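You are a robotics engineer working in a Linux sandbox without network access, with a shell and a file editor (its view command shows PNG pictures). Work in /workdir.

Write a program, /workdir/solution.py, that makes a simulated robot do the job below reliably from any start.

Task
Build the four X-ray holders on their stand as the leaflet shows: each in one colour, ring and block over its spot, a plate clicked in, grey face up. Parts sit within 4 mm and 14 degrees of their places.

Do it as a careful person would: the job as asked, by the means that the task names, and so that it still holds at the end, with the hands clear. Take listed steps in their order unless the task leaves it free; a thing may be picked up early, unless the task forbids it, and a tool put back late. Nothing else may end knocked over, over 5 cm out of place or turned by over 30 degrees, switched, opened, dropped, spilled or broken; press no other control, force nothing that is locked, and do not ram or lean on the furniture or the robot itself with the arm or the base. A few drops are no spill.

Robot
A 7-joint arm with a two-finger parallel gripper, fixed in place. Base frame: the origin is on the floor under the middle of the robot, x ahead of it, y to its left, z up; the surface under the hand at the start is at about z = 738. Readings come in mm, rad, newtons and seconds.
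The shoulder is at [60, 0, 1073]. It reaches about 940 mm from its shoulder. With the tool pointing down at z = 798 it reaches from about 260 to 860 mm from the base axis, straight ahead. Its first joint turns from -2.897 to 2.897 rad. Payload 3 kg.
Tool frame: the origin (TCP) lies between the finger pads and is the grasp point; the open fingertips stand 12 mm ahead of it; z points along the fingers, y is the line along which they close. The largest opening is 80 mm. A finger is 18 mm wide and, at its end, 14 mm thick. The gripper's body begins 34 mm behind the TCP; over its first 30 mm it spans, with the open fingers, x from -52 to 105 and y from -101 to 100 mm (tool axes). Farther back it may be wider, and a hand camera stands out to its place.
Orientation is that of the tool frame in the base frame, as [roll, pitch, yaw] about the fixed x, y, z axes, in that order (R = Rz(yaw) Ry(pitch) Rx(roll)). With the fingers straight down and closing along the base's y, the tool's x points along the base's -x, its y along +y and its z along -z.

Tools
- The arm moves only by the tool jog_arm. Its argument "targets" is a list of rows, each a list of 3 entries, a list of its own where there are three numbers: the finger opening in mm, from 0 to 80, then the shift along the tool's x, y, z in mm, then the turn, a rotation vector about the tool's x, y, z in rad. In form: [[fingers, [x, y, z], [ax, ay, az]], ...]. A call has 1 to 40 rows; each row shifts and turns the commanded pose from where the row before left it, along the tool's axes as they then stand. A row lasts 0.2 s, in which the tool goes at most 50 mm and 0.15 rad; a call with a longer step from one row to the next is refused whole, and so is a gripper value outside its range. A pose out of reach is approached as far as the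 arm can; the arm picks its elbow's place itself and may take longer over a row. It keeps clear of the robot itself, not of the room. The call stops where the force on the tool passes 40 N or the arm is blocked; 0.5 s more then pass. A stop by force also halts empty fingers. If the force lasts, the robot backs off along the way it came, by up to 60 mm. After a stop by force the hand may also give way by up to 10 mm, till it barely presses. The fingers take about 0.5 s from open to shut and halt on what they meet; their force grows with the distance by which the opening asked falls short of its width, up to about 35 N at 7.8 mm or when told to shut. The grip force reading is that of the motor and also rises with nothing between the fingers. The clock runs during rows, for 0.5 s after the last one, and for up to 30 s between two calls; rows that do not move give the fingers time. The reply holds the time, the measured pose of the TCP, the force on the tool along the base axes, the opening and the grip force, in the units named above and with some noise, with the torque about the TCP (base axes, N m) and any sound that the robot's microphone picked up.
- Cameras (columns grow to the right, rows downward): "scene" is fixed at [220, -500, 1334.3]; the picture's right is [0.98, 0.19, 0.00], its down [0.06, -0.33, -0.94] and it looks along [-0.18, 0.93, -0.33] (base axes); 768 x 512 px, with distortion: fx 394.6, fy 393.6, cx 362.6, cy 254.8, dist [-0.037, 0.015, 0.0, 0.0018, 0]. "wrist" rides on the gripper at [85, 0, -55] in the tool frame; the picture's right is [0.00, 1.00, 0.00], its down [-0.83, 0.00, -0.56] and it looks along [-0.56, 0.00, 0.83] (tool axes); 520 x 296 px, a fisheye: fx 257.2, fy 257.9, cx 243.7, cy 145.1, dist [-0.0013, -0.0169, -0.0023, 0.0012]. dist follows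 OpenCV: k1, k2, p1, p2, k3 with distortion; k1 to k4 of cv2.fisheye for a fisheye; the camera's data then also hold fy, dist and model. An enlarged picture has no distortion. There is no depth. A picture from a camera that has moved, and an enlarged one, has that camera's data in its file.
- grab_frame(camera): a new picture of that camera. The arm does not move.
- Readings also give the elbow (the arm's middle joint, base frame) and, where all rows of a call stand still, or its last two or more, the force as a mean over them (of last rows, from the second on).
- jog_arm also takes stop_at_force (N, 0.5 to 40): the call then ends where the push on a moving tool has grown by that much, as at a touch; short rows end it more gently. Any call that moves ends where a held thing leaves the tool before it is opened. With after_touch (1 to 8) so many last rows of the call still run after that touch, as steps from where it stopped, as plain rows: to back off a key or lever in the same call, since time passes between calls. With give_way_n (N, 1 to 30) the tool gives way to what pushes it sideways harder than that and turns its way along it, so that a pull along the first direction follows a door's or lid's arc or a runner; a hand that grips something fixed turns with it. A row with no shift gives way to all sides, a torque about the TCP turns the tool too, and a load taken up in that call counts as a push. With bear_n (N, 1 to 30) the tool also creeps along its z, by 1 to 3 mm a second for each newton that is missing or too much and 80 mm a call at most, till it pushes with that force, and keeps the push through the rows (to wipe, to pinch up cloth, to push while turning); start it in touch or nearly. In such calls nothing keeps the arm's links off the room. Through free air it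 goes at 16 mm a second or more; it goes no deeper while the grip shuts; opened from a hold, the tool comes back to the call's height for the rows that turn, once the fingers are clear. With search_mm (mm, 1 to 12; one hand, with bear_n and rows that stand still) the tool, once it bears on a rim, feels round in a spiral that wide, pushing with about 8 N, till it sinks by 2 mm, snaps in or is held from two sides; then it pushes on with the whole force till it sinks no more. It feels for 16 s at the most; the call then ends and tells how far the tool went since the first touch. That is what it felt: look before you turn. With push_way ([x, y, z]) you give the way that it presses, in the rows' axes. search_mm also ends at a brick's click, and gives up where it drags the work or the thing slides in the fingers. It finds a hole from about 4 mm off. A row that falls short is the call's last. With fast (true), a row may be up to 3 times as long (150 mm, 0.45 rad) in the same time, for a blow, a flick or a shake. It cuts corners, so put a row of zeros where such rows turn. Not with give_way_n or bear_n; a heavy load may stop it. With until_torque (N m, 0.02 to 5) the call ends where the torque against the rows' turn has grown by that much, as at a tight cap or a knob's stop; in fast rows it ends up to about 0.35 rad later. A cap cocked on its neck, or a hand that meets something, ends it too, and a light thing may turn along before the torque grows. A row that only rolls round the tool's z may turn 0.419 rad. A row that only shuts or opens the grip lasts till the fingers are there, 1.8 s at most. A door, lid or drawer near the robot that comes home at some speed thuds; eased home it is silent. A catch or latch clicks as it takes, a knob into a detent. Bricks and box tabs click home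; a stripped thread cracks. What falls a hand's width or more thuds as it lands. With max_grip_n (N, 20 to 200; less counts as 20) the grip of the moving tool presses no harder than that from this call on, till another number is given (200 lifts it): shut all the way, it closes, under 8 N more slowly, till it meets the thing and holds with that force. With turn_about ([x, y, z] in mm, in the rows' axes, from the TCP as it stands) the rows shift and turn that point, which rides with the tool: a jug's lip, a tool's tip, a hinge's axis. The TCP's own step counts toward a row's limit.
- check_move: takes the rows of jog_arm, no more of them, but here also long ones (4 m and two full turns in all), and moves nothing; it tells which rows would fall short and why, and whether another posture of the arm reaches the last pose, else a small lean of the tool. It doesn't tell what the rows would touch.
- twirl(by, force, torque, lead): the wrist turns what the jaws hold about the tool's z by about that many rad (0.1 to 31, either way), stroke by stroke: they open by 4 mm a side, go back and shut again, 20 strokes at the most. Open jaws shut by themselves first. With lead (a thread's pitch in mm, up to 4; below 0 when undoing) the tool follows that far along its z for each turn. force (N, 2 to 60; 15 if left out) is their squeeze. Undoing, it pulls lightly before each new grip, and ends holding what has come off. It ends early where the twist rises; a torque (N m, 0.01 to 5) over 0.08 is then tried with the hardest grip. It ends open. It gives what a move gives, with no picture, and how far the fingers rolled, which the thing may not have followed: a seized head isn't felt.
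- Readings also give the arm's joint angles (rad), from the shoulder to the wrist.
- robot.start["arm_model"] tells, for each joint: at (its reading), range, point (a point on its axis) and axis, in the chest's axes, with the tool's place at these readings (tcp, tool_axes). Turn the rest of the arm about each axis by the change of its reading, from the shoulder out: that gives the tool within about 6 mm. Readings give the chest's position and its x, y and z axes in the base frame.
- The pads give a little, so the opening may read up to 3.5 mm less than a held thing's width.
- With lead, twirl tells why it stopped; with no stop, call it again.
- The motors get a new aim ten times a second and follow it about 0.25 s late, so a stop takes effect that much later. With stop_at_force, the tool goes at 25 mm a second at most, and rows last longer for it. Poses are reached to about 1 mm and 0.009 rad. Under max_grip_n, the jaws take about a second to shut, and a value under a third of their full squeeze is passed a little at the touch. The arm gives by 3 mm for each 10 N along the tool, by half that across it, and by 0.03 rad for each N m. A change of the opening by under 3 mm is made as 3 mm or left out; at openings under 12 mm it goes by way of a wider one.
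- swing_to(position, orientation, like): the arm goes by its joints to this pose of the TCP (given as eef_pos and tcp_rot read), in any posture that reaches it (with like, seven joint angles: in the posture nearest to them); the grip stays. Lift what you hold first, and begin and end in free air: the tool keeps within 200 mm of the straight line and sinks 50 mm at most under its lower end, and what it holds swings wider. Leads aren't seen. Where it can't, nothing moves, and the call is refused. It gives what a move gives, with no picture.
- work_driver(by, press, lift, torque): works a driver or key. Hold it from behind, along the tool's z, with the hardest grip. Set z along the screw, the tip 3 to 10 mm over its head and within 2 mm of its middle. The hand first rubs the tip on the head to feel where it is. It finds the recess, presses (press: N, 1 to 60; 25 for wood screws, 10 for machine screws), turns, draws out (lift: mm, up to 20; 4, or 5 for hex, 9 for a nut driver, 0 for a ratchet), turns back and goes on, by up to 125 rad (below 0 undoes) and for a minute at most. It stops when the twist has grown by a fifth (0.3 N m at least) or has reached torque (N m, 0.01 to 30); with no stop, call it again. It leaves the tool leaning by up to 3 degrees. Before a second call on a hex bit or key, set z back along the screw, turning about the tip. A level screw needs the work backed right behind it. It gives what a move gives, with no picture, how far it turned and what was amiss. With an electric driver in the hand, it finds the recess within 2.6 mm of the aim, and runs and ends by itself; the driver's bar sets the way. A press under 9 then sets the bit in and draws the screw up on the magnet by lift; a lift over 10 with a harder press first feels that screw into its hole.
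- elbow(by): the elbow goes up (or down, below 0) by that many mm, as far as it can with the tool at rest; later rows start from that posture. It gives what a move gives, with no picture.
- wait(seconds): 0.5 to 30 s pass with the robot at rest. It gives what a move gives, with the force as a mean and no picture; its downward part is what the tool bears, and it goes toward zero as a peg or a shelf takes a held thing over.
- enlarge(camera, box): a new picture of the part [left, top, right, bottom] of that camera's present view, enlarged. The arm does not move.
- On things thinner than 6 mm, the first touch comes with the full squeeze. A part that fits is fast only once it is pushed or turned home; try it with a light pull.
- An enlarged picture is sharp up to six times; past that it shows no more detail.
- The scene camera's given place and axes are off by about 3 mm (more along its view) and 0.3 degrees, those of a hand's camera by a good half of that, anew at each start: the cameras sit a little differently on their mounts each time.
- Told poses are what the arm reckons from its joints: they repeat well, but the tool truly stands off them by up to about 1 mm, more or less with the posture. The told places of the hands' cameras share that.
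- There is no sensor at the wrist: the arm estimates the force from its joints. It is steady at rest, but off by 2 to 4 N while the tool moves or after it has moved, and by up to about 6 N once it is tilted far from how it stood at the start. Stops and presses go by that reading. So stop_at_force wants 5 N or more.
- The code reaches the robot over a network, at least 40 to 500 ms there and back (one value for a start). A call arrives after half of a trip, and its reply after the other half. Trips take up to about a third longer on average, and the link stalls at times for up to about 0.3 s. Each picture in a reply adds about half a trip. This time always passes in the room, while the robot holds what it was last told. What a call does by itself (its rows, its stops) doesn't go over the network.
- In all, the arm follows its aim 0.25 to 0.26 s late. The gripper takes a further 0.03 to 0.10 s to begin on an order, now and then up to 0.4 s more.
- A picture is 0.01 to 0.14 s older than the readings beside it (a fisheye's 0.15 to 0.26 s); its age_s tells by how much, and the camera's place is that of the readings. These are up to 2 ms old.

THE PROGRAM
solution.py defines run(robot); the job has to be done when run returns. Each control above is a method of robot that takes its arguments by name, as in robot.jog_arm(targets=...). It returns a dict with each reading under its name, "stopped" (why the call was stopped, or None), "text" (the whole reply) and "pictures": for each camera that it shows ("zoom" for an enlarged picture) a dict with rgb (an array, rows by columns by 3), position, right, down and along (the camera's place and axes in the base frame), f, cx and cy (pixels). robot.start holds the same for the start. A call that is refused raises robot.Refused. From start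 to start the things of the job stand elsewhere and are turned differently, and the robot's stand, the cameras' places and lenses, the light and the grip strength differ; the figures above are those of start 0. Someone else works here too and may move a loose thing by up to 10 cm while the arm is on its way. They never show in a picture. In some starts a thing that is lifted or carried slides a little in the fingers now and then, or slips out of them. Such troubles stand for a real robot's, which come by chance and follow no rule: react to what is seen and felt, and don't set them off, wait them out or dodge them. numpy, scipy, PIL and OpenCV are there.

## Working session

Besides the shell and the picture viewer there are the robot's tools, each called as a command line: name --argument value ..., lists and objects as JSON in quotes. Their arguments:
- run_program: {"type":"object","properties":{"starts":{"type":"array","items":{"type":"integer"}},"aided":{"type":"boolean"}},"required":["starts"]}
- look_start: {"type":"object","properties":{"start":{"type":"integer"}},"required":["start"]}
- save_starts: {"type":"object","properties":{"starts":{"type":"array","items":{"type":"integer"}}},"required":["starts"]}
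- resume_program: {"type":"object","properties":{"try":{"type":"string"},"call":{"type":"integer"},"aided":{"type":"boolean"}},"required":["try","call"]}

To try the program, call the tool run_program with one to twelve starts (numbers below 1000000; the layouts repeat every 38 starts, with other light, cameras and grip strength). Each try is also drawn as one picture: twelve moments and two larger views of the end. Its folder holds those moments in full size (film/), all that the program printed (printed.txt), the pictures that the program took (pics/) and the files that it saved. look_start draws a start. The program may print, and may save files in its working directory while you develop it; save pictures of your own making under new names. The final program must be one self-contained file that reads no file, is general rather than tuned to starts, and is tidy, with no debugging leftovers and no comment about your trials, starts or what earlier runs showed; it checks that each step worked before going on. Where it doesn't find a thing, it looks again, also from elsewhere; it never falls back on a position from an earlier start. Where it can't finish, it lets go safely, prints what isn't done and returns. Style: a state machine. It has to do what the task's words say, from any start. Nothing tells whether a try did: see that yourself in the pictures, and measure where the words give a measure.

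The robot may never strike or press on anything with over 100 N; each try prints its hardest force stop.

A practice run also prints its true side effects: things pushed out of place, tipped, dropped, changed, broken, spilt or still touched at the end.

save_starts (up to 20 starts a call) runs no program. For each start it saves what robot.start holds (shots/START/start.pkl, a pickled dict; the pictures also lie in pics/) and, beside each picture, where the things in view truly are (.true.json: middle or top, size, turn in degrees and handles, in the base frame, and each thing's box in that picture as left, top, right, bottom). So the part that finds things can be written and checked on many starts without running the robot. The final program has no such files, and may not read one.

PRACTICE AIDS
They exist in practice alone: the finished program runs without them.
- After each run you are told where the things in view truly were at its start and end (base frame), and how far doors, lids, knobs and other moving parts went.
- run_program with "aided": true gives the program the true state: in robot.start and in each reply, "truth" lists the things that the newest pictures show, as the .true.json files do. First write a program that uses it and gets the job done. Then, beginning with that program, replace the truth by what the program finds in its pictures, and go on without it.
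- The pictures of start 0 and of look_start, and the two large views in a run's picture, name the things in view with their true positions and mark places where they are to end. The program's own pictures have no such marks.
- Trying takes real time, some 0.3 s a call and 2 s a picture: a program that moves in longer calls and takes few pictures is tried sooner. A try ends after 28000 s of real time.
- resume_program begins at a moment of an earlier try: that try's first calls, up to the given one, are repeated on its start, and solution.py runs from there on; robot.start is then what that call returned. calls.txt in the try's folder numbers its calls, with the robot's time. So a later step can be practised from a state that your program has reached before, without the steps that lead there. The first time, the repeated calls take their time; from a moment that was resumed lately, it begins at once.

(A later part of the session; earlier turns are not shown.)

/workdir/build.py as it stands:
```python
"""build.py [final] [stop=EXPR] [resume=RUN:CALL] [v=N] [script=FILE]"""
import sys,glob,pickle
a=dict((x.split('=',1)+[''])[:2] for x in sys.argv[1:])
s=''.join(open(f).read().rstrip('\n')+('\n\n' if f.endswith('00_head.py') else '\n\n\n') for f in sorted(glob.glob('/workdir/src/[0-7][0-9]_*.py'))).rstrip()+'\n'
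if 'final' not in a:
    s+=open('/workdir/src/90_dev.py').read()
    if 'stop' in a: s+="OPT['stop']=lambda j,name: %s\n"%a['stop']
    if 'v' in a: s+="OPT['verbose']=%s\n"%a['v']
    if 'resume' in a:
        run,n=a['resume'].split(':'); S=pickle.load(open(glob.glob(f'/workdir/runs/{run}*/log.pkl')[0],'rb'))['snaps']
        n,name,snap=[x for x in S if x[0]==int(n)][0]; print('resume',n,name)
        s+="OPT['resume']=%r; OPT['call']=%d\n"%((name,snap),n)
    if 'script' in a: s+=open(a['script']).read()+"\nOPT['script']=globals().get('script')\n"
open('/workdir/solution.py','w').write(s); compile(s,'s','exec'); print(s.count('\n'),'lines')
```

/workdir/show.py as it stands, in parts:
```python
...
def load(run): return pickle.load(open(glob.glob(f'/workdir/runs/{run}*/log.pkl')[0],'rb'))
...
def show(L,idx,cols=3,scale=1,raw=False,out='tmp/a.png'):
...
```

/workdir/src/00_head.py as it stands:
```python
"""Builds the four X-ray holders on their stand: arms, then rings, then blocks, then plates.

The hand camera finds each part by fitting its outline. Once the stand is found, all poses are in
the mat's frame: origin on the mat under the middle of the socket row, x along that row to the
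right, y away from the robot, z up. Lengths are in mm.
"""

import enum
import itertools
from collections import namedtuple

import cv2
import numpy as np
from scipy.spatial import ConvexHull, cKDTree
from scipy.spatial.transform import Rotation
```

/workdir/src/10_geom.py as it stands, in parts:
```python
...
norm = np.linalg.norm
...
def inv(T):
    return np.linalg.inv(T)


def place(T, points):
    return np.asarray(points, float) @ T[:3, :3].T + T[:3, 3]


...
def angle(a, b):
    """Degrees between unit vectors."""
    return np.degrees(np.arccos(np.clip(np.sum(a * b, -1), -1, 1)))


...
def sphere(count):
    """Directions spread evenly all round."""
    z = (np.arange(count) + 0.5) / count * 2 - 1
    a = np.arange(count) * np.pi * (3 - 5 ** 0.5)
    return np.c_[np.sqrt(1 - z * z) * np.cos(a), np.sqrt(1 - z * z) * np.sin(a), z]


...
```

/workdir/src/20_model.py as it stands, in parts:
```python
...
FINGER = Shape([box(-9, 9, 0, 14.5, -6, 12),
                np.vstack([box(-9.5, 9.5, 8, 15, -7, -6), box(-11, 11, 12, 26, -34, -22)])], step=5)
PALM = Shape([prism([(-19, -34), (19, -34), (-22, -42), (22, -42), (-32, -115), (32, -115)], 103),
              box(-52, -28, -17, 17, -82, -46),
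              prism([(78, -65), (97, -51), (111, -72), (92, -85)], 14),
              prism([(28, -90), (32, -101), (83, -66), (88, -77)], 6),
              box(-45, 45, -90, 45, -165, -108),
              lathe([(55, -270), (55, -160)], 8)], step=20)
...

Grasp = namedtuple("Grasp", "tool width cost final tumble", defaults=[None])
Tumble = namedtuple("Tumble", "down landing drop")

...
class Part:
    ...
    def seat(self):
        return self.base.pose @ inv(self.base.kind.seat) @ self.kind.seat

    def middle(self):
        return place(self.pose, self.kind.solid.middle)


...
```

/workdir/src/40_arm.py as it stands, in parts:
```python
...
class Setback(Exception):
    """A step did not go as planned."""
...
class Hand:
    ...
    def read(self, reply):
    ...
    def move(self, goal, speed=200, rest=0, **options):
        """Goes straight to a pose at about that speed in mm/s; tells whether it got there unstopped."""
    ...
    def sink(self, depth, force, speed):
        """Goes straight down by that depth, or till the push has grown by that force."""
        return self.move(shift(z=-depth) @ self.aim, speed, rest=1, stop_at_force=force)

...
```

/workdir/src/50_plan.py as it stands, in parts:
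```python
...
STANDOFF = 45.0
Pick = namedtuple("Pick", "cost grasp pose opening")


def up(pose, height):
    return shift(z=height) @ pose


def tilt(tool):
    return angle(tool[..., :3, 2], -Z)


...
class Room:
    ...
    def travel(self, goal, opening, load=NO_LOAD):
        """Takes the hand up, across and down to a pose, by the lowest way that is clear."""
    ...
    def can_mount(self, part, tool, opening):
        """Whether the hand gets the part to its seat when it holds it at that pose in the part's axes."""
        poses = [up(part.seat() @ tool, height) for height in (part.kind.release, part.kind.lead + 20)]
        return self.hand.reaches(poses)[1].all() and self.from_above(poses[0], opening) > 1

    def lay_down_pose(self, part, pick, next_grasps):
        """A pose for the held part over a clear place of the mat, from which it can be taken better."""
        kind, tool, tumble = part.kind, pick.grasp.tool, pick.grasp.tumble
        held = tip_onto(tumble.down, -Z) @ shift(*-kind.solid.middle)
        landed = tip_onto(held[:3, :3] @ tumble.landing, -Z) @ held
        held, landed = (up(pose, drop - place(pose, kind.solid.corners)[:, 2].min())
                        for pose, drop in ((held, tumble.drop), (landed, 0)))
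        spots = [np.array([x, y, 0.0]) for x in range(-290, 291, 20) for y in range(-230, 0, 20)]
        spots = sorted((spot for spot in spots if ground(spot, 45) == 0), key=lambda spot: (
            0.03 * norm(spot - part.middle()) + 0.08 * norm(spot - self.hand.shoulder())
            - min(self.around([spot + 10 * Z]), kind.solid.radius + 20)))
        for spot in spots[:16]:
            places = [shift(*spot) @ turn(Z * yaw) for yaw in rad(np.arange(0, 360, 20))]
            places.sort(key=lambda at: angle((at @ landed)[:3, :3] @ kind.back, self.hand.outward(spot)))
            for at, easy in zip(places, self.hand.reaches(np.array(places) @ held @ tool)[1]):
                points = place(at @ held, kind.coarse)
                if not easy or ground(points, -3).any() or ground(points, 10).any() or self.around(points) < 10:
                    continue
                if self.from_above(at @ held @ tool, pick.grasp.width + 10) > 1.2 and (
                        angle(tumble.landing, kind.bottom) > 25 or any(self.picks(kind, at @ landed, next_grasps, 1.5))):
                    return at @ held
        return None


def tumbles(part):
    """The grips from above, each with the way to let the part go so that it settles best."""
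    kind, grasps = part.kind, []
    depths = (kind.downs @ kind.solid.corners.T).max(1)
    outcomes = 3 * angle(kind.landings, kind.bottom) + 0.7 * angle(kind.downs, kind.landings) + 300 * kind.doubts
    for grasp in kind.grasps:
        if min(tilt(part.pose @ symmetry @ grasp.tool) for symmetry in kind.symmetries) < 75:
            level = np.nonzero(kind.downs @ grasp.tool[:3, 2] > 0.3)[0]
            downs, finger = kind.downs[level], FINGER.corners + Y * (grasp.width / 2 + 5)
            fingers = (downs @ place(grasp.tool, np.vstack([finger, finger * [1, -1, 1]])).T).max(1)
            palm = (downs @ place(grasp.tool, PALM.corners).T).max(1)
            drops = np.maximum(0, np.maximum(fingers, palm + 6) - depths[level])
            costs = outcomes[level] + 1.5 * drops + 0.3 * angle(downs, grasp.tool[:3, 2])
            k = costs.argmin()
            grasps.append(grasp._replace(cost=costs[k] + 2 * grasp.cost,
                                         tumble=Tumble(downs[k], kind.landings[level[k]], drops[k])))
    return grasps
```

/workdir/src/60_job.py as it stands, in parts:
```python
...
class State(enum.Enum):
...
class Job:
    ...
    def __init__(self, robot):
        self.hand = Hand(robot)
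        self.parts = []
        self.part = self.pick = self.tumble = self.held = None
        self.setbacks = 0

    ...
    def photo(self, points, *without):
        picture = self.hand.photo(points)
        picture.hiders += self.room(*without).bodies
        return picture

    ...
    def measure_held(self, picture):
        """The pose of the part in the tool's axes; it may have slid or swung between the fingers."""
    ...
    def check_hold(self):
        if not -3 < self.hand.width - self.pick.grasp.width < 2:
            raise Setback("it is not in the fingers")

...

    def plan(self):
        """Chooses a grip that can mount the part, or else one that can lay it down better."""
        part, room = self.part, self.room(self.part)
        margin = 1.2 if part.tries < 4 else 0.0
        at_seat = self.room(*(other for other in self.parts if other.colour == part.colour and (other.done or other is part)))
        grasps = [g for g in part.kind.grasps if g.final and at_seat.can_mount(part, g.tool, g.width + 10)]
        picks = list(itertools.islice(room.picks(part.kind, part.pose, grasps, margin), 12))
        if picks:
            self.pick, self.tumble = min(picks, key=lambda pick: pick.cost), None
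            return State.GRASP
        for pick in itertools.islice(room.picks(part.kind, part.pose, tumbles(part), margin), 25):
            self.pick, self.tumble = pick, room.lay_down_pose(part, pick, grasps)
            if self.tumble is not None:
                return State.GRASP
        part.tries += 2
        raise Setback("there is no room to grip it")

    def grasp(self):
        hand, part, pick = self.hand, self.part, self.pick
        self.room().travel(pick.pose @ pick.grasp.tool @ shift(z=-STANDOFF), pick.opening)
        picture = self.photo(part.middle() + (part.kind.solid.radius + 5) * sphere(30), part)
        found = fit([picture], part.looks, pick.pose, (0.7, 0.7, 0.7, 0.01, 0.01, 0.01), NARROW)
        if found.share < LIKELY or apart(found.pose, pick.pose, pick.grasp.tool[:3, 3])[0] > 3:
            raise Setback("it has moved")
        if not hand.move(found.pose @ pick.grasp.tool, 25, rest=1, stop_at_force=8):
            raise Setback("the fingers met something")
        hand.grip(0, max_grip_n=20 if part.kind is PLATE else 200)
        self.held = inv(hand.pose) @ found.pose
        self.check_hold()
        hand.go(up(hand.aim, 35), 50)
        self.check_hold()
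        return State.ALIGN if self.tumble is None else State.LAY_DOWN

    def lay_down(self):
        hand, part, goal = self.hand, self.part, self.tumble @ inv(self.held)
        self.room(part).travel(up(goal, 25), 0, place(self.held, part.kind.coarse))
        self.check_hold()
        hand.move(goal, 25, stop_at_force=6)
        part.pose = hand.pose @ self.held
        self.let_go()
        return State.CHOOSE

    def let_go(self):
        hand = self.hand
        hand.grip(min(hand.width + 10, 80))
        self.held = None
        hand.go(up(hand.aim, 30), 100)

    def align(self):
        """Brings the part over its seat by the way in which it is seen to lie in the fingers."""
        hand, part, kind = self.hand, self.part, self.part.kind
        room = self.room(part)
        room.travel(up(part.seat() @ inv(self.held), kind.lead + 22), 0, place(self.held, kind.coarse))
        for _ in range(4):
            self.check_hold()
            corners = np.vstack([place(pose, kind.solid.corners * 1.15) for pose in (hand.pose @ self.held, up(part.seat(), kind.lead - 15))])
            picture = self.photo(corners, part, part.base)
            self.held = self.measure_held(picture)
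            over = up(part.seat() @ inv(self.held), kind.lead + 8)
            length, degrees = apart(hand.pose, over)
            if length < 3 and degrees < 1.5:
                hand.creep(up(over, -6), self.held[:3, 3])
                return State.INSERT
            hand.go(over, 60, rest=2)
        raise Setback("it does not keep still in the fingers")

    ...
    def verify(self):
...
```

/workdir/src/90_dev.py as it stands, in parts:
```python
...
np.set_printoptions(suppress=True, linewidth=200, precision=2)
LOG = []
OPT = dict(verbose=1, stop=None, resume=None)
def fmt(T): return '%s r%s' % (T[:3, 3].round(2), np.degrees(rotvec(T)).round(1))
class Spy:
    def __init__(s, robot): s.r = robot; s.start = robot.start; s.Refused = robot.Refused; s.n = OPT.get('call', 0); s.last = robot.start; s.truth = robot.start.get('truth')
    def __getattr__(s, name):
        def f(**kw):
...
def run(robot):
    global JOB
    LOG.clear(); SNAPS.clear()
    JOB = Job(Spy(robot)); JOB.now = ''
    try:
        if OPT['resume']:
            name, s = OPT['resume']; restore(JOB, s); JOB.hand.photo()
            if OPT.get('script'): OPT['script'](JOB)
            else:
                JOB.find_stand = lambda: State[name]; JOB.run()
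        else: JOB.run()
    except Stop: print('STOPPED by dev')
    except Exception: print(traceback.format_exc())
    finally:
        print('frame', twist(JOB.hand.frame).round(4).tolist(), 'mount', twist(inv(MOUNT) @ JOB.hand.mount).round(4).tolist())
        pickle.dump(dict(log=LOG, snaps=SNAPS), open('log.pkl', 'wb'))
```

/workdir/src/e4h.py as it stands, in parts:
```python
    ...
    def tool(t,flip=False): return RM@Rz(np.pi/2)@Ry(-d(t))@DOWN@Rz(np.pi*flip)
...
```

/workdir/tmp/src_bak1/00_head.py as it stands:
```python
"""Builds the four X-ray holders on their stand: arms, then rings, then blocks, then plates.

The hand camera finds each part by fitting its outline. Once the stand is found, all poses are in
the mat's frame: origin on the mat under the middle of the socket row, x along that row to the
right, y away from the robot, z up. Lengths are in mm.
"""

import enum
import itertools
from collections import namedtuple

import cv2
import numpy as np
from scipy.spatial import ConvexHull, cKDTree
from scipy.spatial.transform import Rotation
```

```bash
cd /workdir && python3 - <<'EOF'
p='/workdir/src/20_model.py'; s=open(p).read()
s=s.replace('Grasp = namedtuple("Grasp", "tool width cost final tumble", defaults=[None])\nTumble = namedtuple("Tumble", "down landing drop")','Grasp = namedtuple("Grasp", "tool width cost final")')
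open(p,'w').write(s)
p='/workdir/src/50_plan.py'; s=open(p).read()
s=s.replace('''Pick = namedtuple("Pick", "cost grasp pose opening")
''','''Pick = namedtuple("Pick", "cost grasp pose opening")
Tumble = namedtuple("Tumble", "cost down landing drop")
''')
s=s.replace("def lay_down_pose(self, part, pick, next_grasps):","def lay_down_pose(self, kind, grasp, next_grasps):")
s=s.replace("kind, tool, tumble = part.kind, pick.grasp.tool, pick.grasp.tumble","tool, tumble = grasp.tool, best_tumble(kind, grasp)")
s=s.replace("norm(spot - part.middle())","norm(spot - self.hand.pose[:3, 3])").replace("pick.grasp.width + 10","grasp.width + 10")
a=s.index('def tumbles')
s=s[:a]+'''def best_tumble(kind, grasp):
    """How to let go of a part that is held like that, so that it settles as near to upright as it can."""
    level = np.nonzero(kind.downs @ grasp.tool[:3, 2] > 0.3)[0]
    downs, landings, finger = kind.downs[level], kind.landings[level], FINGER.corners + Y * (grasp.width / 2 + 5)
    body, fingers, palm = ((downs @ points.T).max(1) for points in (
        kind.solid.corners, place(grasp.tool, np.vstack([finger, finger * [1, -1, 1]])), place(grasp.tool, PALM.corners)))
    drops = np.maximum(0, np.maximum(fingers, palm + 6) - body)
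    costs = (3 * angle(landings, kind.bottom) + 0.7 * angle(downs, landings) + 300 * kind.doubts[level]
             + 1.5 * drops + 0.3 * angle(downs, grasp.tool[:3, 2]))
    k = costs.argmin()
    return Tumble(costs[k], downs[k], landings[k], drops[k])


'''
open(p,'w').write(s)
p='/workdir/src/60_job.py'; s=open(p).read()
s=s.replace("self.part = self.pick = self.tumble = self.held = None","self.part = self.pick = self.held = None")
a=s.index('    def plan(self)'); b=s.index('    def grasp(self)')
s=s[:a]+'''    def can_mount(self, grasp):
        own = [other for other in self.parts if other.colour == self.part.colour and other.done]
        return self.room(self.part, *own).can_mount(self.part, grasp.tool, grasp.width + 10)

    def plan(self):
        """Chooses a grip that can mount the part, or else one that can lay it down better."""
        part, kind, room = self.part, self.part.kind, self.room(self.part)
        margin = 1.2 if part.tries < 4 else 0.0
        self.grasps = [grasp for grasp in kind.grasps if grasp.final and self.can_mount(grasp)]
        picks = list(itertools.islice(room.picks(kind, part.pose, self.grasps, margin), 12))
        if picks:
            self.pick = min(picks, key=lambda pick: pick.cost)
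            return State.GRASP
        others = [grasp._replace(cost=2 * grasp.cost + best_tumble(kind, grasp).cost, final=False) for grasp in kind.grasps
                  if min(tilt(part.pose @ symmetry @ grasp.tool) for symmetry in kind.symmetries) < 75]
        for self.pick in itertools.islice(room.picks(kind, part.pose, others, margin), 25):
            if room.lay_down_pose(kind, self.pick.grasp, self.grasps) is not None:
                return State.GRASP
        part.tries += 2
        raise Setback("there is no room to grip it")

'''+s[b:]
s=s.replace("return State.ALIGN if self.tumble is None else State.LAY_DOWN","return State.ALIGN if pick.grasp.final else State.LAY_DOWN")
a=s.index('    def lay_down(self)'); b=s.index('    def let_go')
s=s[:a]+'''    def lay_down(self):
        hand, part, room = self.hand, self.part, self.room(self.part)
        self.held = self.measure_held(self.photo(place(hand.pose @ self.held, part.kind.solid.corners * 1.3), part))
        pose = room.lay_down_pose(part.kind, self.pick.grasp._replace(tool=inv(self.held)), self.grasps)
        if pose is None:
            raise Setback("there is no room to lay it down")
        room.travel(up(pose @ inv(self.held), 25), 0, place(self.held, part.kind.coarse))
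        self.check_hold()
        hand.sink(25, 6, 20)
        part.pose = hand.pose @ self.held
        self.let_go()
        return State.CHOOSE

'''+s[b:]
s=s.replace('''            over = up(part.seat() @ inv(self.held), kind.lead + 8)
''','''            if not self.can_mount(self.pick.grasp._replace(tool=inv(self.held))):
                return State.LAY_DOWN
            over = up(part.seat() @ inv(self.held), kind.lead + 8)
''')
s=s.replace("        self.parts = []\n        self.part =","        self.parts, self.grasps = [], []\n        self.part =")
open(p,'w').write(s)
EOF
python3 build.py "stop=name=='LOCATE' and j.part.kind is PLATE or j.setbacks>4" resume=011:236; cut -c1-190 runs/011_start0/printed.txt | head -32
```

```text
resume 236 CHOOSE
1472 lines
LOCATE the purple holder's ring calls 186-192 t300 cpu 0.2
    fit purple ring pics [1, 2] x1 share 0.93 n404 [379.84 -57.09  -9.05] r[ -14.     6.  -132.1]
    TRUTH [360.2 -37.3   4.4] tilt 12 mine [359.8 -36.4   4.4]
PLAN the purple holder's ring calls 192-192 t300 cpu 0.8
    pick cost 24.3 opening 26 tilt 23 pad [ 1.   0.  18.7] dir [-0.5   0.   -0.87] tumble [ 216.38 -214.77    0.  ] r[ -0.  -0. -60.]
GRASP the purple holder's ring calls 192-198 t310 cpu 0.1
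    fit purple ring pics [3] x1 share 1.00 n201 [380.12 -57.16  -8.89] r[ -14.     6.1 -132.1]
LAY_DOWN the purple holder's ring calls 198-204 t321 cpu 0.3
LOCATE the purple holder's ring calls 204-210 t329 cpu 0.2
    fit purple ring pics [4, 5] x1 share 0.95 n415 [ 215.47 -214.94   -0.31] r[  0.1  -0.2 -60.2]
    TRUTH [ 189.6 -231.6    8.4] tilt 0 mine [ 189.  -230.1    8.6]
PLAN the purple holder's ring calls 210-210 t329 cpu 0.5
    pick cost 5.3 opening 26 tilt 18 pad [ 0.   1.5 16.5] dir [ 0.    0.31 -0.95] tumble False
GRASP the purple holder's ring calls 210-216 t341 cpu 0.1
    fit purple ring pics [6] x1 share 0.99 n211 [ 215.49 -215.42   -0.67] r[  0.1  -0.2 -60.2]
ALIGN the purple holder's ring calls 216-226 t352 cpu 0.4
    fit purple ring pics [7] x1 share 0.95 n192 [ 39.05  -0.49 160.66] r[ 0.1  0.2 -0.3]
    fit purple ring pics [8] x1 share 0.95 n192 [ 39.1   -0.12 146.79] r[-0.   0.3  0.1]
    held vs grasp [ 0.4  -0.25 -0.6 ] r[ 0.1  0.  -0.3] seat [39.37 -0.15 67.45] r[ 0.1  0.2 -0. ] now [ 39.47   0.54 140.8 ] r[-0.1  0.3  0.2]
    TRUTH [ 40.6 -30.1 149.4] tilt 0 mine [ 39.6 -29.9 149.8]
    #227 jog_arm t355.9 at [ 39.5   0.9 111.3] F[ 0.1  0.9 -0.6] w11.5  
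    #228 jog_arm t357.2 at [ 39.5   0.9 111.3] F[ 0.2  0.8 -0.5] w21.4  
    #229 jog_arm t358.2 at [ 39.2   0.6 141.4] F[ 2.3  0.6 -0.5] w21.4  
INSERT the purple holder's ring calls 226-229 t358 cpu 0.0
VERIFY the purple holder's ring calls 229-236 t368 cpu 0.3
    fit purple arm pics [9, 10] x1 share 0.92 n195 [39.06 -0.16 13.96] r[ 0.6  0.1 -0. ]
    fit purple ring pics [9, 10] x1 share 0.98 n414 [39.38 -0.37 66.91] r[ 2.8  0.2 -0. ]
    TRUTH [ 39.9 -32.2  73.4] tilt 3 mine [ 39.4 -31.2  74.4]
LOCATE the teal holder's ring calls 236-242 t376 cpu 0.2
    fit teal ring pics [11, 12] x1 share 0.98 n431 [208.28  12.06  -0.41] r[ 0.2 -0.1  0. ]
    TRUTH [209.  -19.6   8.4] tilt 0 mine [208.3 -18.4   8.5]
PLAN the teal holder's ring calls 242-242 t376 cpu 0.8
```

resume_program --try "011_start0" --call 236 --aided true

```text
start 0: the program ran to its end; ended at 376 s after 7 calls; force stops 0; side effects: none; picture: runs/012_start0/film.png
truly, at the start (base frame, mm): teal collared arm middle [525.0, 470.0, 810.0], turned -45.0 degrees; teal aiming ring middle [789.0, 370.0, 757.0], turned -45.0 degrees; teal holder block middle [669.0, 149.0, 749.0], turned -69.0 degrees; orange collared arm middle [473.0, 417.0, 810.0], turned -45.0 degrees; orange aiming ring middle [461.0, 748.0, 757.0], turned -38.0 degrees; orange holder block middle [689.0, 277.0, 754.0], turned 27.0 degrees; purple collared arm middle [479.0, 516.0, 810.0], turned -45.0 degrees; purple aiming ring middle [884.0, 251.0, 753.0], turned -177.0 degrees; purple holder block middle [347.0, 537.0, 754.0], turned -41.0 degrees; green collared arm middle [426.0, 463.0, 810.0], turned -45.0 degrees; green aiming ring middle [438.0, 629.0, 757.0], turned 81.0 degrees; green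 holder block middle [300.0, 608.0, 754.0], turned -87.0 degrees; sleeved plate middle [589.0, 407.0, 758.0], turned -45.0 degrees; sleeved plate middle [533.0, 350.0, 758.0], turned -45.0 degrees; sleeved plate middle [643.0, 354.0, 758.0], turned -45.0 degrees; sleeved plate middle [586.0, 297.0, 758.0], turned -45.0 degrees
truly, at the end (base frame, mm): teal collared arm middle [572.0, 612.0, 824.0], turned -45.0 degrees; teal aiming ring middle [789.0, 370.0, 757.0], turned -45.0 degrees; teal holder block middle [669.0, 149.0, 749.0], turned -69.0 degrees; orange collared arm middle [627.0, 557.0, 824.0], turned -45.0 degrees; orange aiming ring middle [461.0, 748.0, 757.0], turned -38.0 degrees; orange holder block middle [689.0, 277.0, 754.0], turned 27.0 degrees; purple collared arm middle [682.0, 502.0, 824.0], turned -45.0 degrees; purple aiming ring middle [660.0, 480.0, 822.0], turned -45.0 degrees; purple holder block middle [347.0, 537.0, 754.0], turned -41.0 degrees; green collared arm middle [737.0, 447.0, 824.0], turned -45.0 degrees; green aiming ring middle [716.0, 425.0, 822.0], turned -45.0 degrees; green holder block middle [300.0, 608.0, 754.0], turned -87.0 degrees; sleeved plate middle [589.0, 407.0, 758.0], turned -45.0 degrees; sleeved plate middle [533.0, 350.0, 758.0], turned -45.0 degrees; sleeved plate middle [643.0, 354.0, 758.0], turned -45.0 degrees; sleeved plate middle [586.0, 297.0, 758.0], turned -45.0 degrees
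LOCATE the teal holder's ring calls 237-243 t376 cpu 0.3
    fit teal ring pics [1, 2] x1 share 0.97 n430 [208.39  12.36  -0.84] r[ 0.4 -0.3  0. ]
    TRUTH [209.  -19.6   8.4] tilt 0 mine [208.4 -18.2   8. ]
PLAN the teal holder's ring calls 243-243 t376 cpu 1.2
Traceback (most recent call last):
  File "solution.py", line 1464, in run
    JOB.find_stand = lambda: State[name]; JOB.run()
                                          ~~~~~~~^^
  File "solution.py", line 1113, in run
    state = getattr(self, state.name.lower())()
  File "solution.py", line 1445, in outer
    g = self.pick.grasp; print('    pick cost %.1f opening %.0f tilt %.0f pad %s dir %s tumble %s' % (self.pick.cost, self.pick.opening, tilt(self.pick.pose @ g.tool), place(g.tool, 3 * Z).round(1), g.tool[:3, 2].round(2), self.tumble is not None and fmt(self.tumble)))
                                                                                                                                                                                                                               ^^^^^^^^^^^
AttributeError: 'Job' object has no attribute 'tumble'

frame [654.2726, 530.9609, 748.6494, 0.0, 0.0, -0.7806] mount [1.4808, 0.7815, -0.6846, 0.0006, 0.0007, -0.0003]
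```

```bash
cd /workdir && sed -i 's/self.tumble is not None and fmt(self.tumble)/not g.final/' src/90_dev.py && python3 - <<'EOF'
p='/workdir/src/90_dev.py'; s=open(p).read()
# keep the tool's reply short: details go to a file, the printed text holds only the outcome
s=s.replace("LOG = []\n","""LOG = []
import builtins, io
DETAIL = io.StringIO()
def dprint(*a): builtins.print(*a, file=DETAIL)
def PRINT(*a): dprint('!!', *a); builtins.print(*a)
""",1)
head,tail=s.split("OPT = dict",1)
tail=tail.replace(" print("," dprint(").replace("dprint(traceback","PRINT(traceback").replace("dprint('STOPPED","PRINT('STOPPED")
tail=tail.replace("        pickle.dump(","        open('detail.txt', 'w').write(DETAIL.getvalue()); DETAIL.seek(0); DETAIL.truncate()\n        pickle.dump(")
s=head+"print = PRINT\nOPT = dict"+tail
open(p,'w').write(s)
EOF
python3 build.py "stop=name=='INSERT' and j.part.kind is PLATE or j.setbacks>4" resume=011:236
```

```text
resume 236 CHOOSE
1478 lines
```

resume_program --try "011_start0" --call 236 --aided true

```text
start 0: the program ran to its end; ended at 773 s after 281 calls; force stops 0; side effects: holder plate green is still touched; picture: runs/013_start0/film.png
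truly, at the start (base frame, mm): teal collared arm middle [525.0, 470.0, 810.0], turned -45.0 degrees; teal aiming ring middle [789.0, 370.0, 757.0], turned -45.0 degrees; teal holder block middle [669.0, 149.0, 749.0], turned -69.0 degrees; orange collared arm middle [473.0, 417.0, 810.0], turned -45.0 degrees; orange aiming ring middle [461.0, 748.0, 757.0], turned -38.0 degrees; orange holder block middle [689.0, 277.0, 754.0], turned 27.0 degrees; purple collared arm middle [479.0, 516.0, 810.0], turned -45.0 degrees; purple aiming ring middle [884.0, 251.0, 753.0], turned -177.0 degrees; purple holder block middle [347.0, 537.0, 754.0], turned -41.0 degrees; green collared arm middle [426.0, 463.0, 810.0], turned -45.0 degrees; green aiming ring middle [438.0, 629.0, 757.0], turned 81.0 degrees; green holder block middle [300.0, 608.0, 754.0], turned -87.0 degrees; sleeved plate middle [589.0, 407.0, 758.0], turned -45.0 degrees; sleeved plate middle [533.0, 350.0, 758.0], turned -45.0 degrees; sleeved plate middle [643.0, 354.0, 758.0], turned -45.0 degrees; sleeved plate middle [586.0, 297.0, 758.0], turned -45.0 degrees
truly, at the end (base frame, mm): teal collared arm middle [571.0, 612.0, 824.0], turned -45.0 degrees; teal aiming ring middle [549.0, 590.0, 822.0], turned -45.0 degrees; teal holder block middle [551.0, 592.0, 882.0], turned -45.0 degrees; orange collared arm middle [626.0, 557.0, 824.0], turned -45.0 degrees; orange aiming ring middle [605.0, 535.0, 822.0], turned -45.0 degrees; orange holder block middle [606.0, 537.0, 882.0], turned -45.0 degrees; purple collared arm middle [682.0, 502.0, 824.0], turned -45.0 degrees; purple aiming ring middle [661.0, 480.0, 822.0], turned -45.0 degrees; purple holder block middle [662.0, 482.0, 882.0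], turned -45.0 degrees; green collared arm middle [737.0, 447.0, 824.0], turned -45.0 degrees; green aiming ring middle [716.0, 425.0, 822.0], turned -45.0 degrees; green holder block middle [718.0, 427.0, 882.0], turned -45.0 degrees; sleeved plate middle [589.0, 407.0, 758.0], turned -45.0 degrees; sleeved plate middle [533.0, 350.0, 758.0], turned -45.0 degrees; sleeved plate middle [643.0, 354.0, 758.0], turned -45.0 degrees; sleeved plate middle [599.0, 531.0, 905.0], turned -45.0 degrees
GRASP, the teal holder's ring: it has moved
GRASP, the orange holder's ring: it is not in the fingers
STOPPED by dev
```

```bash
cd /workdir && cut -c1-170 runs/013_start0/detail.txt | grep -v "TRUTH\|^PLAN\|^INSERT"
```

```text
LOCATE the teal holder's ring calls 237-243 t376 cpu 0.3
    fit teal ring pics [1, 2] x1 share 0.97 n430 [208.36  12.25  -0.56] r[ 0.3 -0.2 -0. ]
    pick cost 17.7 opening 20 tilt 0 pad [ 13.9 -60.1  11. ] dir [ 0.  0. -1.] tumble True
GRASP the teal holder's ring calls 243-246 t381 cpu 0.1
    fit teal ring pics [3] x1 share 0.00 n212 [208.36  12.25  -0.56] r[ 0.3 -0.2 -0. ]
!! GRASP, the teal holder's ring: it has moved
RECOVER the teal holder's ring calls 246-248 t384 cpu 0.0
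LOCATE the teal holder's ring calls 248-255 t393 cpu 1.8
    fit teal ring pics [4, 5] x7 share 0.99 n188 [256.   -36.25  -0.87] r[ 1.   0.3 -1.2]
    fit teal ring pics [5] x8 share 1.00 n101 [254.82 -35.17  -4.73] r[-1.7 -1.1 -1.7]
    pick cost 7.6 opening 26 tilt 19 pad [ 0.   1.5 16.5] dir [ 0.    0.31 -0.95] tumble False
GRASP the teal holder's ring calls 255-261 t406 cpu 0.1
    fit teal ring pics [6] x1 share 0.99 n211 [256.15 -36.14  -0.8 ] r[ 0.8  0.2 -1.2]
ALIGN the teal holder's ring calls 261-271 t418 cpu 0.4
    fit teal ring pics [7] x1 share 0.93 n192 [-116.91   -0.93  161.01] r[-0.2  0.1  0.2]
    fit teal ring pics [8] x1 share 0.95 n191 [-116.83   -0.84  146.75] r[ 0.3 -0.2  0.3]
    held vs grasp [-0.04 -0.27  0.1 ] r[-0.4 -0.   0.4] seat [-116.86   -0.3    67.45] r[0.2 0.1 0. ] now [-116.66   -0.32  140.39] r[ 0.2 -0.2  0.3]
    #272 jog_arm t421.4 at [-116.3    0.3  111.5] F[ 0.9 -0.2 -1.1] w11.5  
    #273 jog_arm t422.9 at [-116.3    0.3  111.6] F[ 1.6  1.1 -0.3] w21.4  
    #274 jog_arm t423.9 at [-116.4   -0.7  140.9] F[ 2.3  0.9 -0.4] w21.4  
VERIFY the teal holder's ring calls 274-281 t433 cpu 0.3
    fit teal arm pics [9, 10] x1 share 0.95 n194 [-116.94   -0.16   13.95] r[0.6 0.1 0. ]
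    fit teal ring pics [9, 10] x1 share 0.98 n413 [-117.     -0.26   66.72] r[ 2.9  0.1 -0.1]
LOCATE the orange holder's ring calls 281-287 t441 cpu 0.2
    fit orange ring pics [11, 12] x1 share 0.99 n424 [-295.06   48.28   -0.32] r[-0.1  0.2  6.5]
    pick cost 33.0 opening 20 tilt 18 pad [ 27.8 -37.2  12.8] dir [ 0.    0.31 -0.95] tumble True
GRASP the orange holder's ring calls 287-293 t452 cpu 0.1
    fit orange ring pics [13] x1 share 1.00 n194 [-294.84   48.22   -0.53] r[-0.2  0.2  6.4]
!! GRASP, the orange holder's ring: it is not in the fingers
RECOVER the orange holder's ring calls 293-295 t454 cpu 0.0
LOCATE the orange holder's ring calls 295-301 t461 cpu 1.8
    fit orange ring pics [14, 15] x7 share 0.97 n428 [-304.99   39.03   -0.38] r[-0.1 -0.1 23. ]
    fit orange ring pics [15] x7 share 0.97 n212 [-305.18   39.05   -0.52] r[-0.1 -0.  23.1]
    pick cost 24.5 opening 20 tilt 12 pad [ 23.9 -50.3  11. ] dir [ 0.1   0.18 -0.98] tumble True
GRASP the orange holder's ring calls 301-307 t474 cpu 0.1
    fit orange ring pics [16] x1 share 1.00 n208 [-304.75   38.97   -0.32] r[-0.  -0.  22.9]
LAY_DOWN the orange holder's ring calls 307-315 t486 cpu 0.2
    fit orange ring pics [17] x1 share 0.95 n140 [-304.37   39.98   35.18] r[-0.1  0.  22.5]
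LOCATE the orange holder's ring calls 315-321 t493 cpu 0.2
    fit orange ring pics [18, 19] x1 share 0.97 n431 [-260.82  -41.05   -0.45] r[ 0.5  0.  19.3]
    pick cost 10.9 opening 26 tilt 7 pad [ 0.   1.3 18.5] dir [ 0.    0.1  -0.99] tumble False
GRASP the orange holder's ring calls 321-327 t503 cpu 0.1
    fit orange ring pics [20] x1 share 1.00 n215 [-260.79  -41.39   -0.54] r[ 0.5  0.  19.3]
ALIGN the orange holder's ring calls 327-337 t514 cpu 0.3
    fit orange ring pics [21] x1 share 0.99 n191 [-38.81   0.67 160.38] r[-1. -0.  0.]
    fit orange ring pics [22] x1 share 0.99 n191 [-39.24   0.46 147.1 ] r[-0.2  0.1  0.1]
    held vs grasp [ 0.56 -0.48 -0.48] r[-0.5 -0.1 -0.2] seat [-38.65   0.46  67.43] r[-0.4  0.2 -0. ] now [-38.62   1.32 140.49] r[-0.3  0.1  0.1]
    #338 jog_arm t517.1 at [-39.5   2.1 113.7] F[1.8 0.6 0.3] w11.5  
    #339 jog_arm t518.6 at [-39.5   2.1 113.7] F[1.6 0.8 0.5] w21.4  
    #340 jog_arm t519.6 at [-39.    2.5 143.9] F[ 0.1 -0.6  0.9] w21.4  
VERIFY the orange holder's ring calls 340-347 t529 cpu 0.3
    fit orange arm pics [23, 24] x1 share 0.93 n194 [-39.04  -0.14  13.96] r[ 0.5 -0.2 -0. ]
    fit orange ring pics [23, 24] x1 share 0.99 n419 [-39.3   -0.27  66.78] r[ 2.9 -0.4 -0.2]
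LOCATE the teal holder's block calls 347-353 t537 cpu 1.7
    fit teal block pics [25, 26] x7 share 0.92 n565 [ 292.23 -230.15    3.6 ] r[ 37.8  -7.8 -23.2]
    fit teal block pics [26] x8 share 0.94 n283 [ 292.23 -230.03    3.58] r[ 38.   -7.7 -23.2]
    pick cost 90.2 opening 36 tilt 2 pad [ 0.  2. 24.] dir [ 0.   -0.59 -0.81] tumble True
GRASP the teal holder's block calls 353-359 t548 cpu 0.1
    fit teal block pics [27] x1 share 0.98 n246 [ 292.23 -230.19    3.36] r[ 38.   -7.8 -23.2]
LAY_DOWN the teal holder's block calls 359-366 t557 cpu 0.1
    fit teal block pics [28] x1 share 0.95 n231 [ 292.38 -230.37   37.39] r[ 37.4  -7.6 -23.1]
LOCATE the teal holder's block calls 366-373 t564 cpu 0.2
    fit teal block pics [29, 30] x1 share 0.95 n543 [ 280.71 -198.55    2.14] r[ 28.5  -4.7 -19.3]
    pick cost 4.1 opening 36 tilt 35 pad [ 0.  2. 24.] dir [ 0.    0.1  -0.99] tumble False
GRASP the teal holder's block calls 373-379 t575 cpu 0.1
    fit teal block pics [31] x1 share 0.93 n252 [ 280.87 -198.51    1.92] r[ 28.5  -4.7 -19.2]
ALIGN the teal holder's block calls 379-389 t590 cpu 1.3
    fit teal block pics [32] x1 share 0.97 n247 [-117.02   -0.37  161.18] r[ 0.8  0.2 -0. ]
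    fit teal block pics [33] x1 share 0.98 n249 [-116.84   -0.47  147.02] r[0.8 0.2 0.1]
    held vs grasp [0.2  0.18 0.21] r[ 0.5  0.  -0. ] seat [-116.72   -1.16  116.95] r[0.6 0.1 0. ] now [-116.99   -0.47  140.46] r[0.8 0.2 0.1]
    #390 jog_arm t591.8 at [-117.6    0.5  142.6] F[0.8 2.5 4.2] w22.0  
    #391 jog_arm t593.3 at [-117.    -0.   140.7] F[3.5 1.  1.7] w31.9  
    #392 jog_arm t594.3 at [-116.9   -0.2  170.9] F[ 1.3 -0.4  1.3] w31.9  
VERIFY the teal holder's block calls 392-399 t603 cpu 0.8
    fit teal arm pics [34, 35] x7 share 0.93 n103 [-116.72    0.37   13.22] r[ 0.8 -0.5 -0. ]
    fit teal ring pics [34, 35] x1 share 0.97 n413 [-117.4    -0.06   66.39] r[ 2.9 -0.3 -0. ]
    fit teal block pics [34, 35] x1 share 0.99 n404 [-117.57   -0.87  116.16] r[ 2.1 -0.1 -0. ]
LOCATE the purple holder's block calls 399-405 t612 cpu 0.2
    fit purple block pics [36, 37] x1 share 0.93 n549 [-225.8  -178.95    2.39] r[28.7  0.9  3.2]
    pick cost 4.5 opening 36 tilt 35 pad [ 0.  2. 24.] dir [ 0.    0.1  -0.99] tumble False
GRASP the purple holder's block calls 405-411 t622 cpu 0.1
    fit purple block pics [38] x1 share 0.99 n252 [-225.69 -178.92    1.91] r[28.7  0.9  3.2]
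ALIGN the purple holder's block calls 411-421 t635 cpu 0.7
    fit purple block pics [39] x1 share 0.94 n248 [ 39.62  -1.56 161.1 ] r[0.9 0.2 0.1]
    fit purple block pics [40] x1 share 0.95 n247 [ 39.81  -1.43 147.38] r[ 1.   0.3 -0. ]
    held vs grasp [ 0.1  -0.56 -0.38] r[0.2 0.1 0.1] seat [ 39.25  -1.26 116.95] r[ 0.6  0.1 -0. ] now [ 39.8   -1.65 141.36] r[ 1.   0.3 -0.1]
    #422 jog_arm t637.4 at [ 39.2   0.5 143.3] F[0.9 1.8 2.5] w22.0  
    #423 jog_arm t638.9 at [ 39.5   0.6 141.2] F[0.9 1.6 1.3] w31.9  
    #424 jog_arm t639.9 at [ 39.3   0.3 170.6] F[0.9 1.8 0.4] w31.9  
VERIFY the purple holder's block calls 424-431 t649 cpu 0.3
    fit purple arm pics [41, 42] x1 share 0.86 n101 [39.07 -0.08 14.  ] r[ 0.2  0.2 -0. ]
    fit purple ring pics [41, 42] x1 share 0.96 n414 [39.44 -0.12 66.9 ] r[ 3.1  0.3 -0. ]
    fit purple block pics [41, 42] x1 share 0.95 n405 [ 39.39  -0.77 116.76] r[ 2.5  0.3 -0.4]
LOCATE the green holder's block calls 431-437 t657 cpu 0.3
    fit green block pics [43, 44] x1 share 0.93 n542 [-284.72 -169.89    2.07] r[ 27.5 -10.3 -40.8]
    pick cost 6.1 opening 36 tilt 35 pad [ 0.  2. 24.] dir [ 0.    0.1  -0.99] tumble False
GRASP the green holder's block calls 437-443 t669 cpu 0.1
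    fit green block pics [45] x1 share 0.99 n252 [-284.4  -170.3     1.61] r[ 27.6 -10.3 -40.8]
ALIGN the green holder's block calls 443-453 t682 cpu 0.6
    fit green block pics [46] x1 share 0.93 n243 [117.94  -1.52 161.22] r[0.8 0.1 0.6]
    fit green block pics [47] x1 share 0.94 n244 [117.68  -1.49 147.17] r[ 0.9  0.1 -0.2]
    held vs grasp [-0.08  0.13 -0.18] r[0.  0.1 0.3] seat [117.29  -1.23 116.95] r[ 0.6  0.1 -0. ] now [117.91  -1.48 140.77] r[ 0.8  0.2 -0.1]
    #454 jog_arm t684.4 at [118.    0.1 143.1] F[1.6 1.3 4.6] w22.0  
    #455 jog_arm t685.8 at [117.9   0.1 141.2] F[0.1 0.1 1.2] w31.9  
    #456 jog_arm t686.9 at [117.8   0.2 171.1] F[ 1.1 -0.4  0.9] w31.9  
VERIFY the green holder's block calls 456-463 t697 cpu 0.3
    fit green arm pics [48, 49] x1 share 0.94 n102 [117.09  -0.11  14.  ] r[ 0.3  0.2 -0. ]
    fit green ring pics [48, 49] x1 share 0.93 n415 [117.27  -0.14  66.82] r[ 3.   0.4 -0.1]
    fit green block pics [48, 49] x1 share 0.99 n408 [117.59  -0.94 116.68] r[ 2.3  0.2 -0.2]
LOCATE the orange holder's block calls 463-469 t706 cpu 0.2
    fit orange block pics [50, 51] x1 share 0.99 n512 [ 171.48 -144.66    2.45] r[25.  18.1 70.3]
    pick cost 11.8 opening 27 tilt 29 pad [ 0.  2. 24.] dir [ 0.  0. -1.] tumble False
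GRASP the orange holder's block calls 469-475 t717 cpu 0.1
    fit orange block pics [52] x1 share 0.98 n244 [ 171.56 -144.77    2.09] r[25.  18.1 70.4]
ALIGN the orange holder's block calls 475-485 t730 cpu 0.5
    fit orange block pics [53] x1 share 0.99 n257 [-38.9   -0.56 161.72] r[ 0.7 -0.3  0.2]
    fit orange block pics [54] x1 share 1.00 n257 [-38.67  -0.76 147.46] r[ 0.7 -0.4  0.1]
    held vs grasp [ 0.26 -0.09  0.37] r[ 0.2 -0.2  0.1] seat [-39.39  -1.01 116.96] r[ 0.5 -0.2 -0. ] now [-39.1   -1.12 141.4 ] r[ 0.7 -0.3  0.1]
    #486 jog_arm t732.4 at [-40.1   1.2 142.7] F[ 1.1 -0.1  2.6] w22.0  
    #487 jog_arm t733.8 at [-40.    1.2 140.4] F[-0.4 -0.6 -0.6] w31.9  
    #488 jog_arm t734.9 at [-40.    1.4 170.2] F[ 1.3  1.2 -0.8] w31.9  
VERIFY the orange holder's block calls 488-495 t744 cpu 0.3
    fit orange arm pics [55, 56] x1 share 0.92 n104 [-39.03  -0.11  14.  ] r[ 0.3 -0.1  0. ]
    fit orange ring pics [55, 56] x1 share 0.98 n419 [-39.2   -0.25  66.81] r[ 2.9 -0.5  0.1]
    fit orange block pics [55, 56] x1 share 0.99 n398 [-39.58  -0.91 116.72] r[ 2.5 -0.4  0. ]
LOCATE the orange holder's plate calls 495-501 t752 cpu 0.2
    fit label plate pics [57, 58] x1 share 1.00 n308 [ 115.36 -212.75    9.65] r[ 0.4 -0.1  0. ]
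    pick cost 0.6 opening 47 tilt 0 pad [0.  0.  3.5] dir [ 0.  0. -1.] tumble False
GRASP the orange holder's plate calls 501-507 t762 cpu 0.1
    fit label plate pics [59] x1 share 1.00 n154 [ 115.22 -212.9     9.56] r[ 0.3 -0.1  0. ]
ALIGN the orange holder's plate calls 507-517 t773 cpu 0.4
    fit label plate pics [60] x1 share 1.00 n154 [-39.05 -38.15 177.41] r[ 2.2 -0.6  0.1]
    fit label plate pics [61] x1 share 1.00 n154 [-38.94 -38.   162.83] r[ 2.3 -0.5  0. ]
    held vs grasp [ 0.09 -0.54 -0.05] r[-0.1  0.1  0. ] seat [-39.81 -38.37 149.63] r[ 2.5 -0.4  0. ] now [-40.41 -38.15 156.48] r[ 2.2 -0.5  0. ]
!! STOPPED by dev
frame [654.2726, 530.9609, 748.6494, 0.0, 0.0, -0.7806] mount [1.4808, 0.7815, -0.6846, 0.0006, 0.0007, -0.0003]
```

```bash
cd /workdir && cat > tmp/s.py <<'EOF'
def script(j):
    h=j.hand; j.now='INSERT'; box_=place(j.part.seat(),sphere(30)*36)
    h.photo(box_)
    for i in range(18):
        h.move(up(h.aim,-1),rest=1)
        if i in (2,4,6,9,13): h.photo(box_)
        if h.clicked or h.push>27: break
    print(h.robot.last['text'])
    h.photo(box_)
    h.aim=h.aim; h.move(up(h.aim,h.pose[2,3]-h.aim[2,3]+0.3),rest=1)
    j.let_go(); h.photo(box_); j.verify()
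EOF
python3 build.py resume=013:517 script=tmp/s.py
```

```text
resume 517 INSERT
1490 lines
```

resume_program --try "013_start0" --call 517 --aided true

```text
start 0: the program ran to its end; ended at 814 s after 43 calls; force stops 0; side effects: none; picture: runs/014_start0/film.png
truly, at the start (base frame, mm): teal collared arm middle [525.0, 470.0, 810.0], turned -45.0 degrees; teal aiming ring middle [789.0, 370.0, 757.0], turned -45.0 degrees; teal holder block middle [669.0, 149.0, 749.0], turned -69.0 degrees; orange collared arm middle [473.0, 417.0, 810.0], turned -45.0 degrees; orange aiming ring middle [461.0, 748.0, 757.0], turned -38.0 degrees; orange holder block middle [689.0, 277.0, 754.0], turned 27.0 degrees; purple collared arm middle [479.0, 516.0, 810.0], turned -45.0 degrees; purple aiming ring middle [884.0, 251.0, 753.0], turned -177.0 degrees; purple holder block middle [347.0, 537.0, 754.0], turned -41.0 degrees; green collared arm middle [426.0, 463.0, 810.0], turned -45.0 degrees; green aiming ring middle [438.0, 629.0, 757.0], turned 81.0 degrees; green holder block middle [300.0, 608.0, 754.0], turned -87.0 degrees; sleeved plate middle [589.0, 407.0, 758.0], turned -45.0 degrees; sleeved plate middle [533.0, 350.0, 758.0], turned -45.0 degrees; sleeved plate middle [643.0, 354.0, 758.0], turned -45.0 degrees; sleeved plate middle [586.0, 297.0, 758.0], turned -45.0 degrees
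truly, at the end (base frame, mm): teal collared arm middle [571.0, 612.0, 824.0], turned -45.0 degrees; teal aiming ring middle [550.0, 590.0, 822.0], turned -45.0 degrees; teal holder block middle [687.0, 179.0, 754.0], turned -64.0 degrees; orange collared arm middle [626.0, 557.0, 824.0], turned -45.0 degrees; orange aiming ring middle [605.0, 535.0, 822.0], turned -45.0 degrees; orange holder block middle [606.0, 537.0, 882.0], turned -45.0 degrees; purple collared arm middle [682.0, 502.0, 824.0], turned -45.0 degrees; purple aiming ring middle [661.0, 480.0, 822.0], turned -45.0 degrees; purple holder block middle [662.0, 482.0, 882.0], turned -45.0 degrees; green collared arm middle [738.0, 447.0, 824.0], turned -45.0 degrees; green aiming ring middle [716.0, 425.0, 822.0], turned -45.0 degrees; green holder block middle [718.0, 426.0, 882.0], turned -45.0 degrees; sleeved plate middle [589.0, 407.0, 758.0], turned -45.0 degrees; sleeved plate middle [533.0, 350.0, 758.0], turned -45.0 degrees; sleeved plate middle [643.0, 354.0, 758.0], turned -45.0 degrees; sleeved plate middle [600.0, 531.0, 898.0], turned -45.0 degrees
clock: 798.9
eef_pos: [600.6, 533.0, 902.2]
tcp_rot: [-3.133, 0.058, -2.352]
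force: [-1.5, -4.9, 13.8]
moment: [0.42, 0.06, 0.01]
width: 32.5
finger_force: 20.6
joint angles: [0.757, 0.82, 0.031, 1.285, -0.038, 0.979, 0.01]
elbow: [266.9, 199.0, 1227.9]
joints allow a turn about the tool's z of: [2.269, -4.014]
chest position: [-0.2, -0.1, 1073.1]
chest axes: [[1.0, 0.0, 0.0004], [0.0, 1.0, 0.0003], [-0.0004, -0.0003, 1.0]]
```

```bash
cd /workdir && cut -c1-170 runs/014_start0/detail.txt | grep -E "^ |^[A-Z]"; ./py -c "
from show import *
L=load('014')['log']; show(L,range(1,len(L)),4,0.75,True)"
```

```text
    #520 jog_arm t774.5 at [-39.7 -38.4 161.8] F[ 2.  -0.2 -1.1] w32.5  
    #521 jog_arm t775.5 at [-39.9 -38.6 160.6] F[ 1.1 -0.4 -0.6] w32.5  
    #522 jog_arm t776.5 at [-39.9 -38.3 159.7] F[ 1.5 -0.4 -0.7] w32.5  
    #523 wait t777.7 at [-39.9 -38.3 159.8] F[ 1.4 -0.4 -0.7] w32.5  
    #525 jog_arm t779.0 at [-39.9 -38.2 158.8] F[1.6 0.3 0. ] w32.5  
    #526 jog_arm t780.0 at [-39.9 -38.3 157.6] F[1.5 0.5 0.1] w32.5  
    #527 wait t781.1 at [-39.9 -38.3 157.8] F[1.7 0.6 0.2] w32.5  
    #529 jog_arm t782.4 at [-39.9 -38.3 157.3] F[2.  0.3 0.9] w32.5  
    #530 jog_arm t783.4 at [-39.9 -38.4 157.1] F[1.9 0.2 1.7] w32.5  
    #531 wait t784.6 at [-39.9 -38.4 157.1] F[1.9 0.3 1.9] w32.5  
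    #533 jog_arm t785.8 at [-39.9 -38.1 156.7] F[ 2.6 -0.4  2.3] w32.5  
    #534 jog_arm t786.9 at [-39.9 -38.1 156.6] F[ 2.6 -0.8  4.3] w32.5  
    #535 jog_arm t787.9 at [-39.9 -37.9 156.6] F[ 2.6 -1.4  5.9] w32.5  
    #536 wait t789.0 at [-39.9 -37.9 156.6] F[ 2.6 -1.2  5.8] w32.5  
    #538 jog_arm t790.3 at [-40.  -37.9 156.6] F[ 2.6 -1.6  7.4] w32.5  
    #539 jog_arm t791.3 at [-40.  -37.7 156.6] F[ 2.6 -2.3  9. ] w32.5  
    #540 jog_arm t792.4 at [-39.9 -37.5 156.6] F[ 2.6 -2.9 10.5] w32.5  
    #541 jog_arm t793.4 at [-39.8 -37.2 156.6] F[ 2.7 -3.3 11.8] w32.5  
    #542 wait t794.6 at [-39.9 -37.3 156.6] F[ 2.6 -3.1 11.8] w32.5  
    #544 jog_arm t795.8 at [-39.9 -36.9 153.9] F[ 2.1 -3.7 10.3] w32.5  ['heard: snap']
    #545 jog_arm t796.9 at [-39.9 -36.9 153.9] F[ 2.  -3.5 10.3] w32.5  
    #546 jog_arm t797.9 at [-39.7 -37.  153.6] F[ 2.  -3.8 12.4] w32.5  
    #547 jog_arm t798.9 at [-39.6 -36.3 153.5] F[ 2.4 -4.5 13.8] w32.5  
    #548 wait t800.1 at [-39.6 -36.3 153.5] F[ 2.4 -4.3 13.9] w32.5  
    #550 jog_arm t801.3 at [-39.4 -38.  154.6] F[0.4 0.3 2.1] w32.5  
    #551 jog_arm t802.8 at [-39.4 -38.  153.4] F[-0.3  1.8 -1.3] w42.5  
    #552 jog_arm t803.8 at [-39.9 -37.3 183.2] F[ 1.1 -0.1  0.5] w42.5  
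    #553 wait t805.0 at [-39.9 -37.3 183.6] F[ 1.1  1.3 -0.1] w42.5  
VERIFY the orange holder's plate calls 554-560 t813 cpu 0.6
    fit orange arm pics [9, 10] x1 share 0.83 n102 [-39.03  -0.12  14.  ] r[ 0.3 -0.1  0. ]
    fit orange ring pics [9, 10] x1 share 0.97 n418 [-39.24  -0.34  66.79] r[ 3.  -0.2  0. ]
    fit orange block pics [9, 10] x5 share 1.00 n244 [-39.24  -1.06 116.25] r[ 2.1 -0.5  0.1]
    fit label plate pics [9, 10] x1 share 1.00 n308 [-39.54 -38.45 149.92] r[ 2.3 -0.4  0. ]
    TRUTH [-38.6 -38.2 149.3] tilt 2 mine [-39.5 -38.4 149.9]
```

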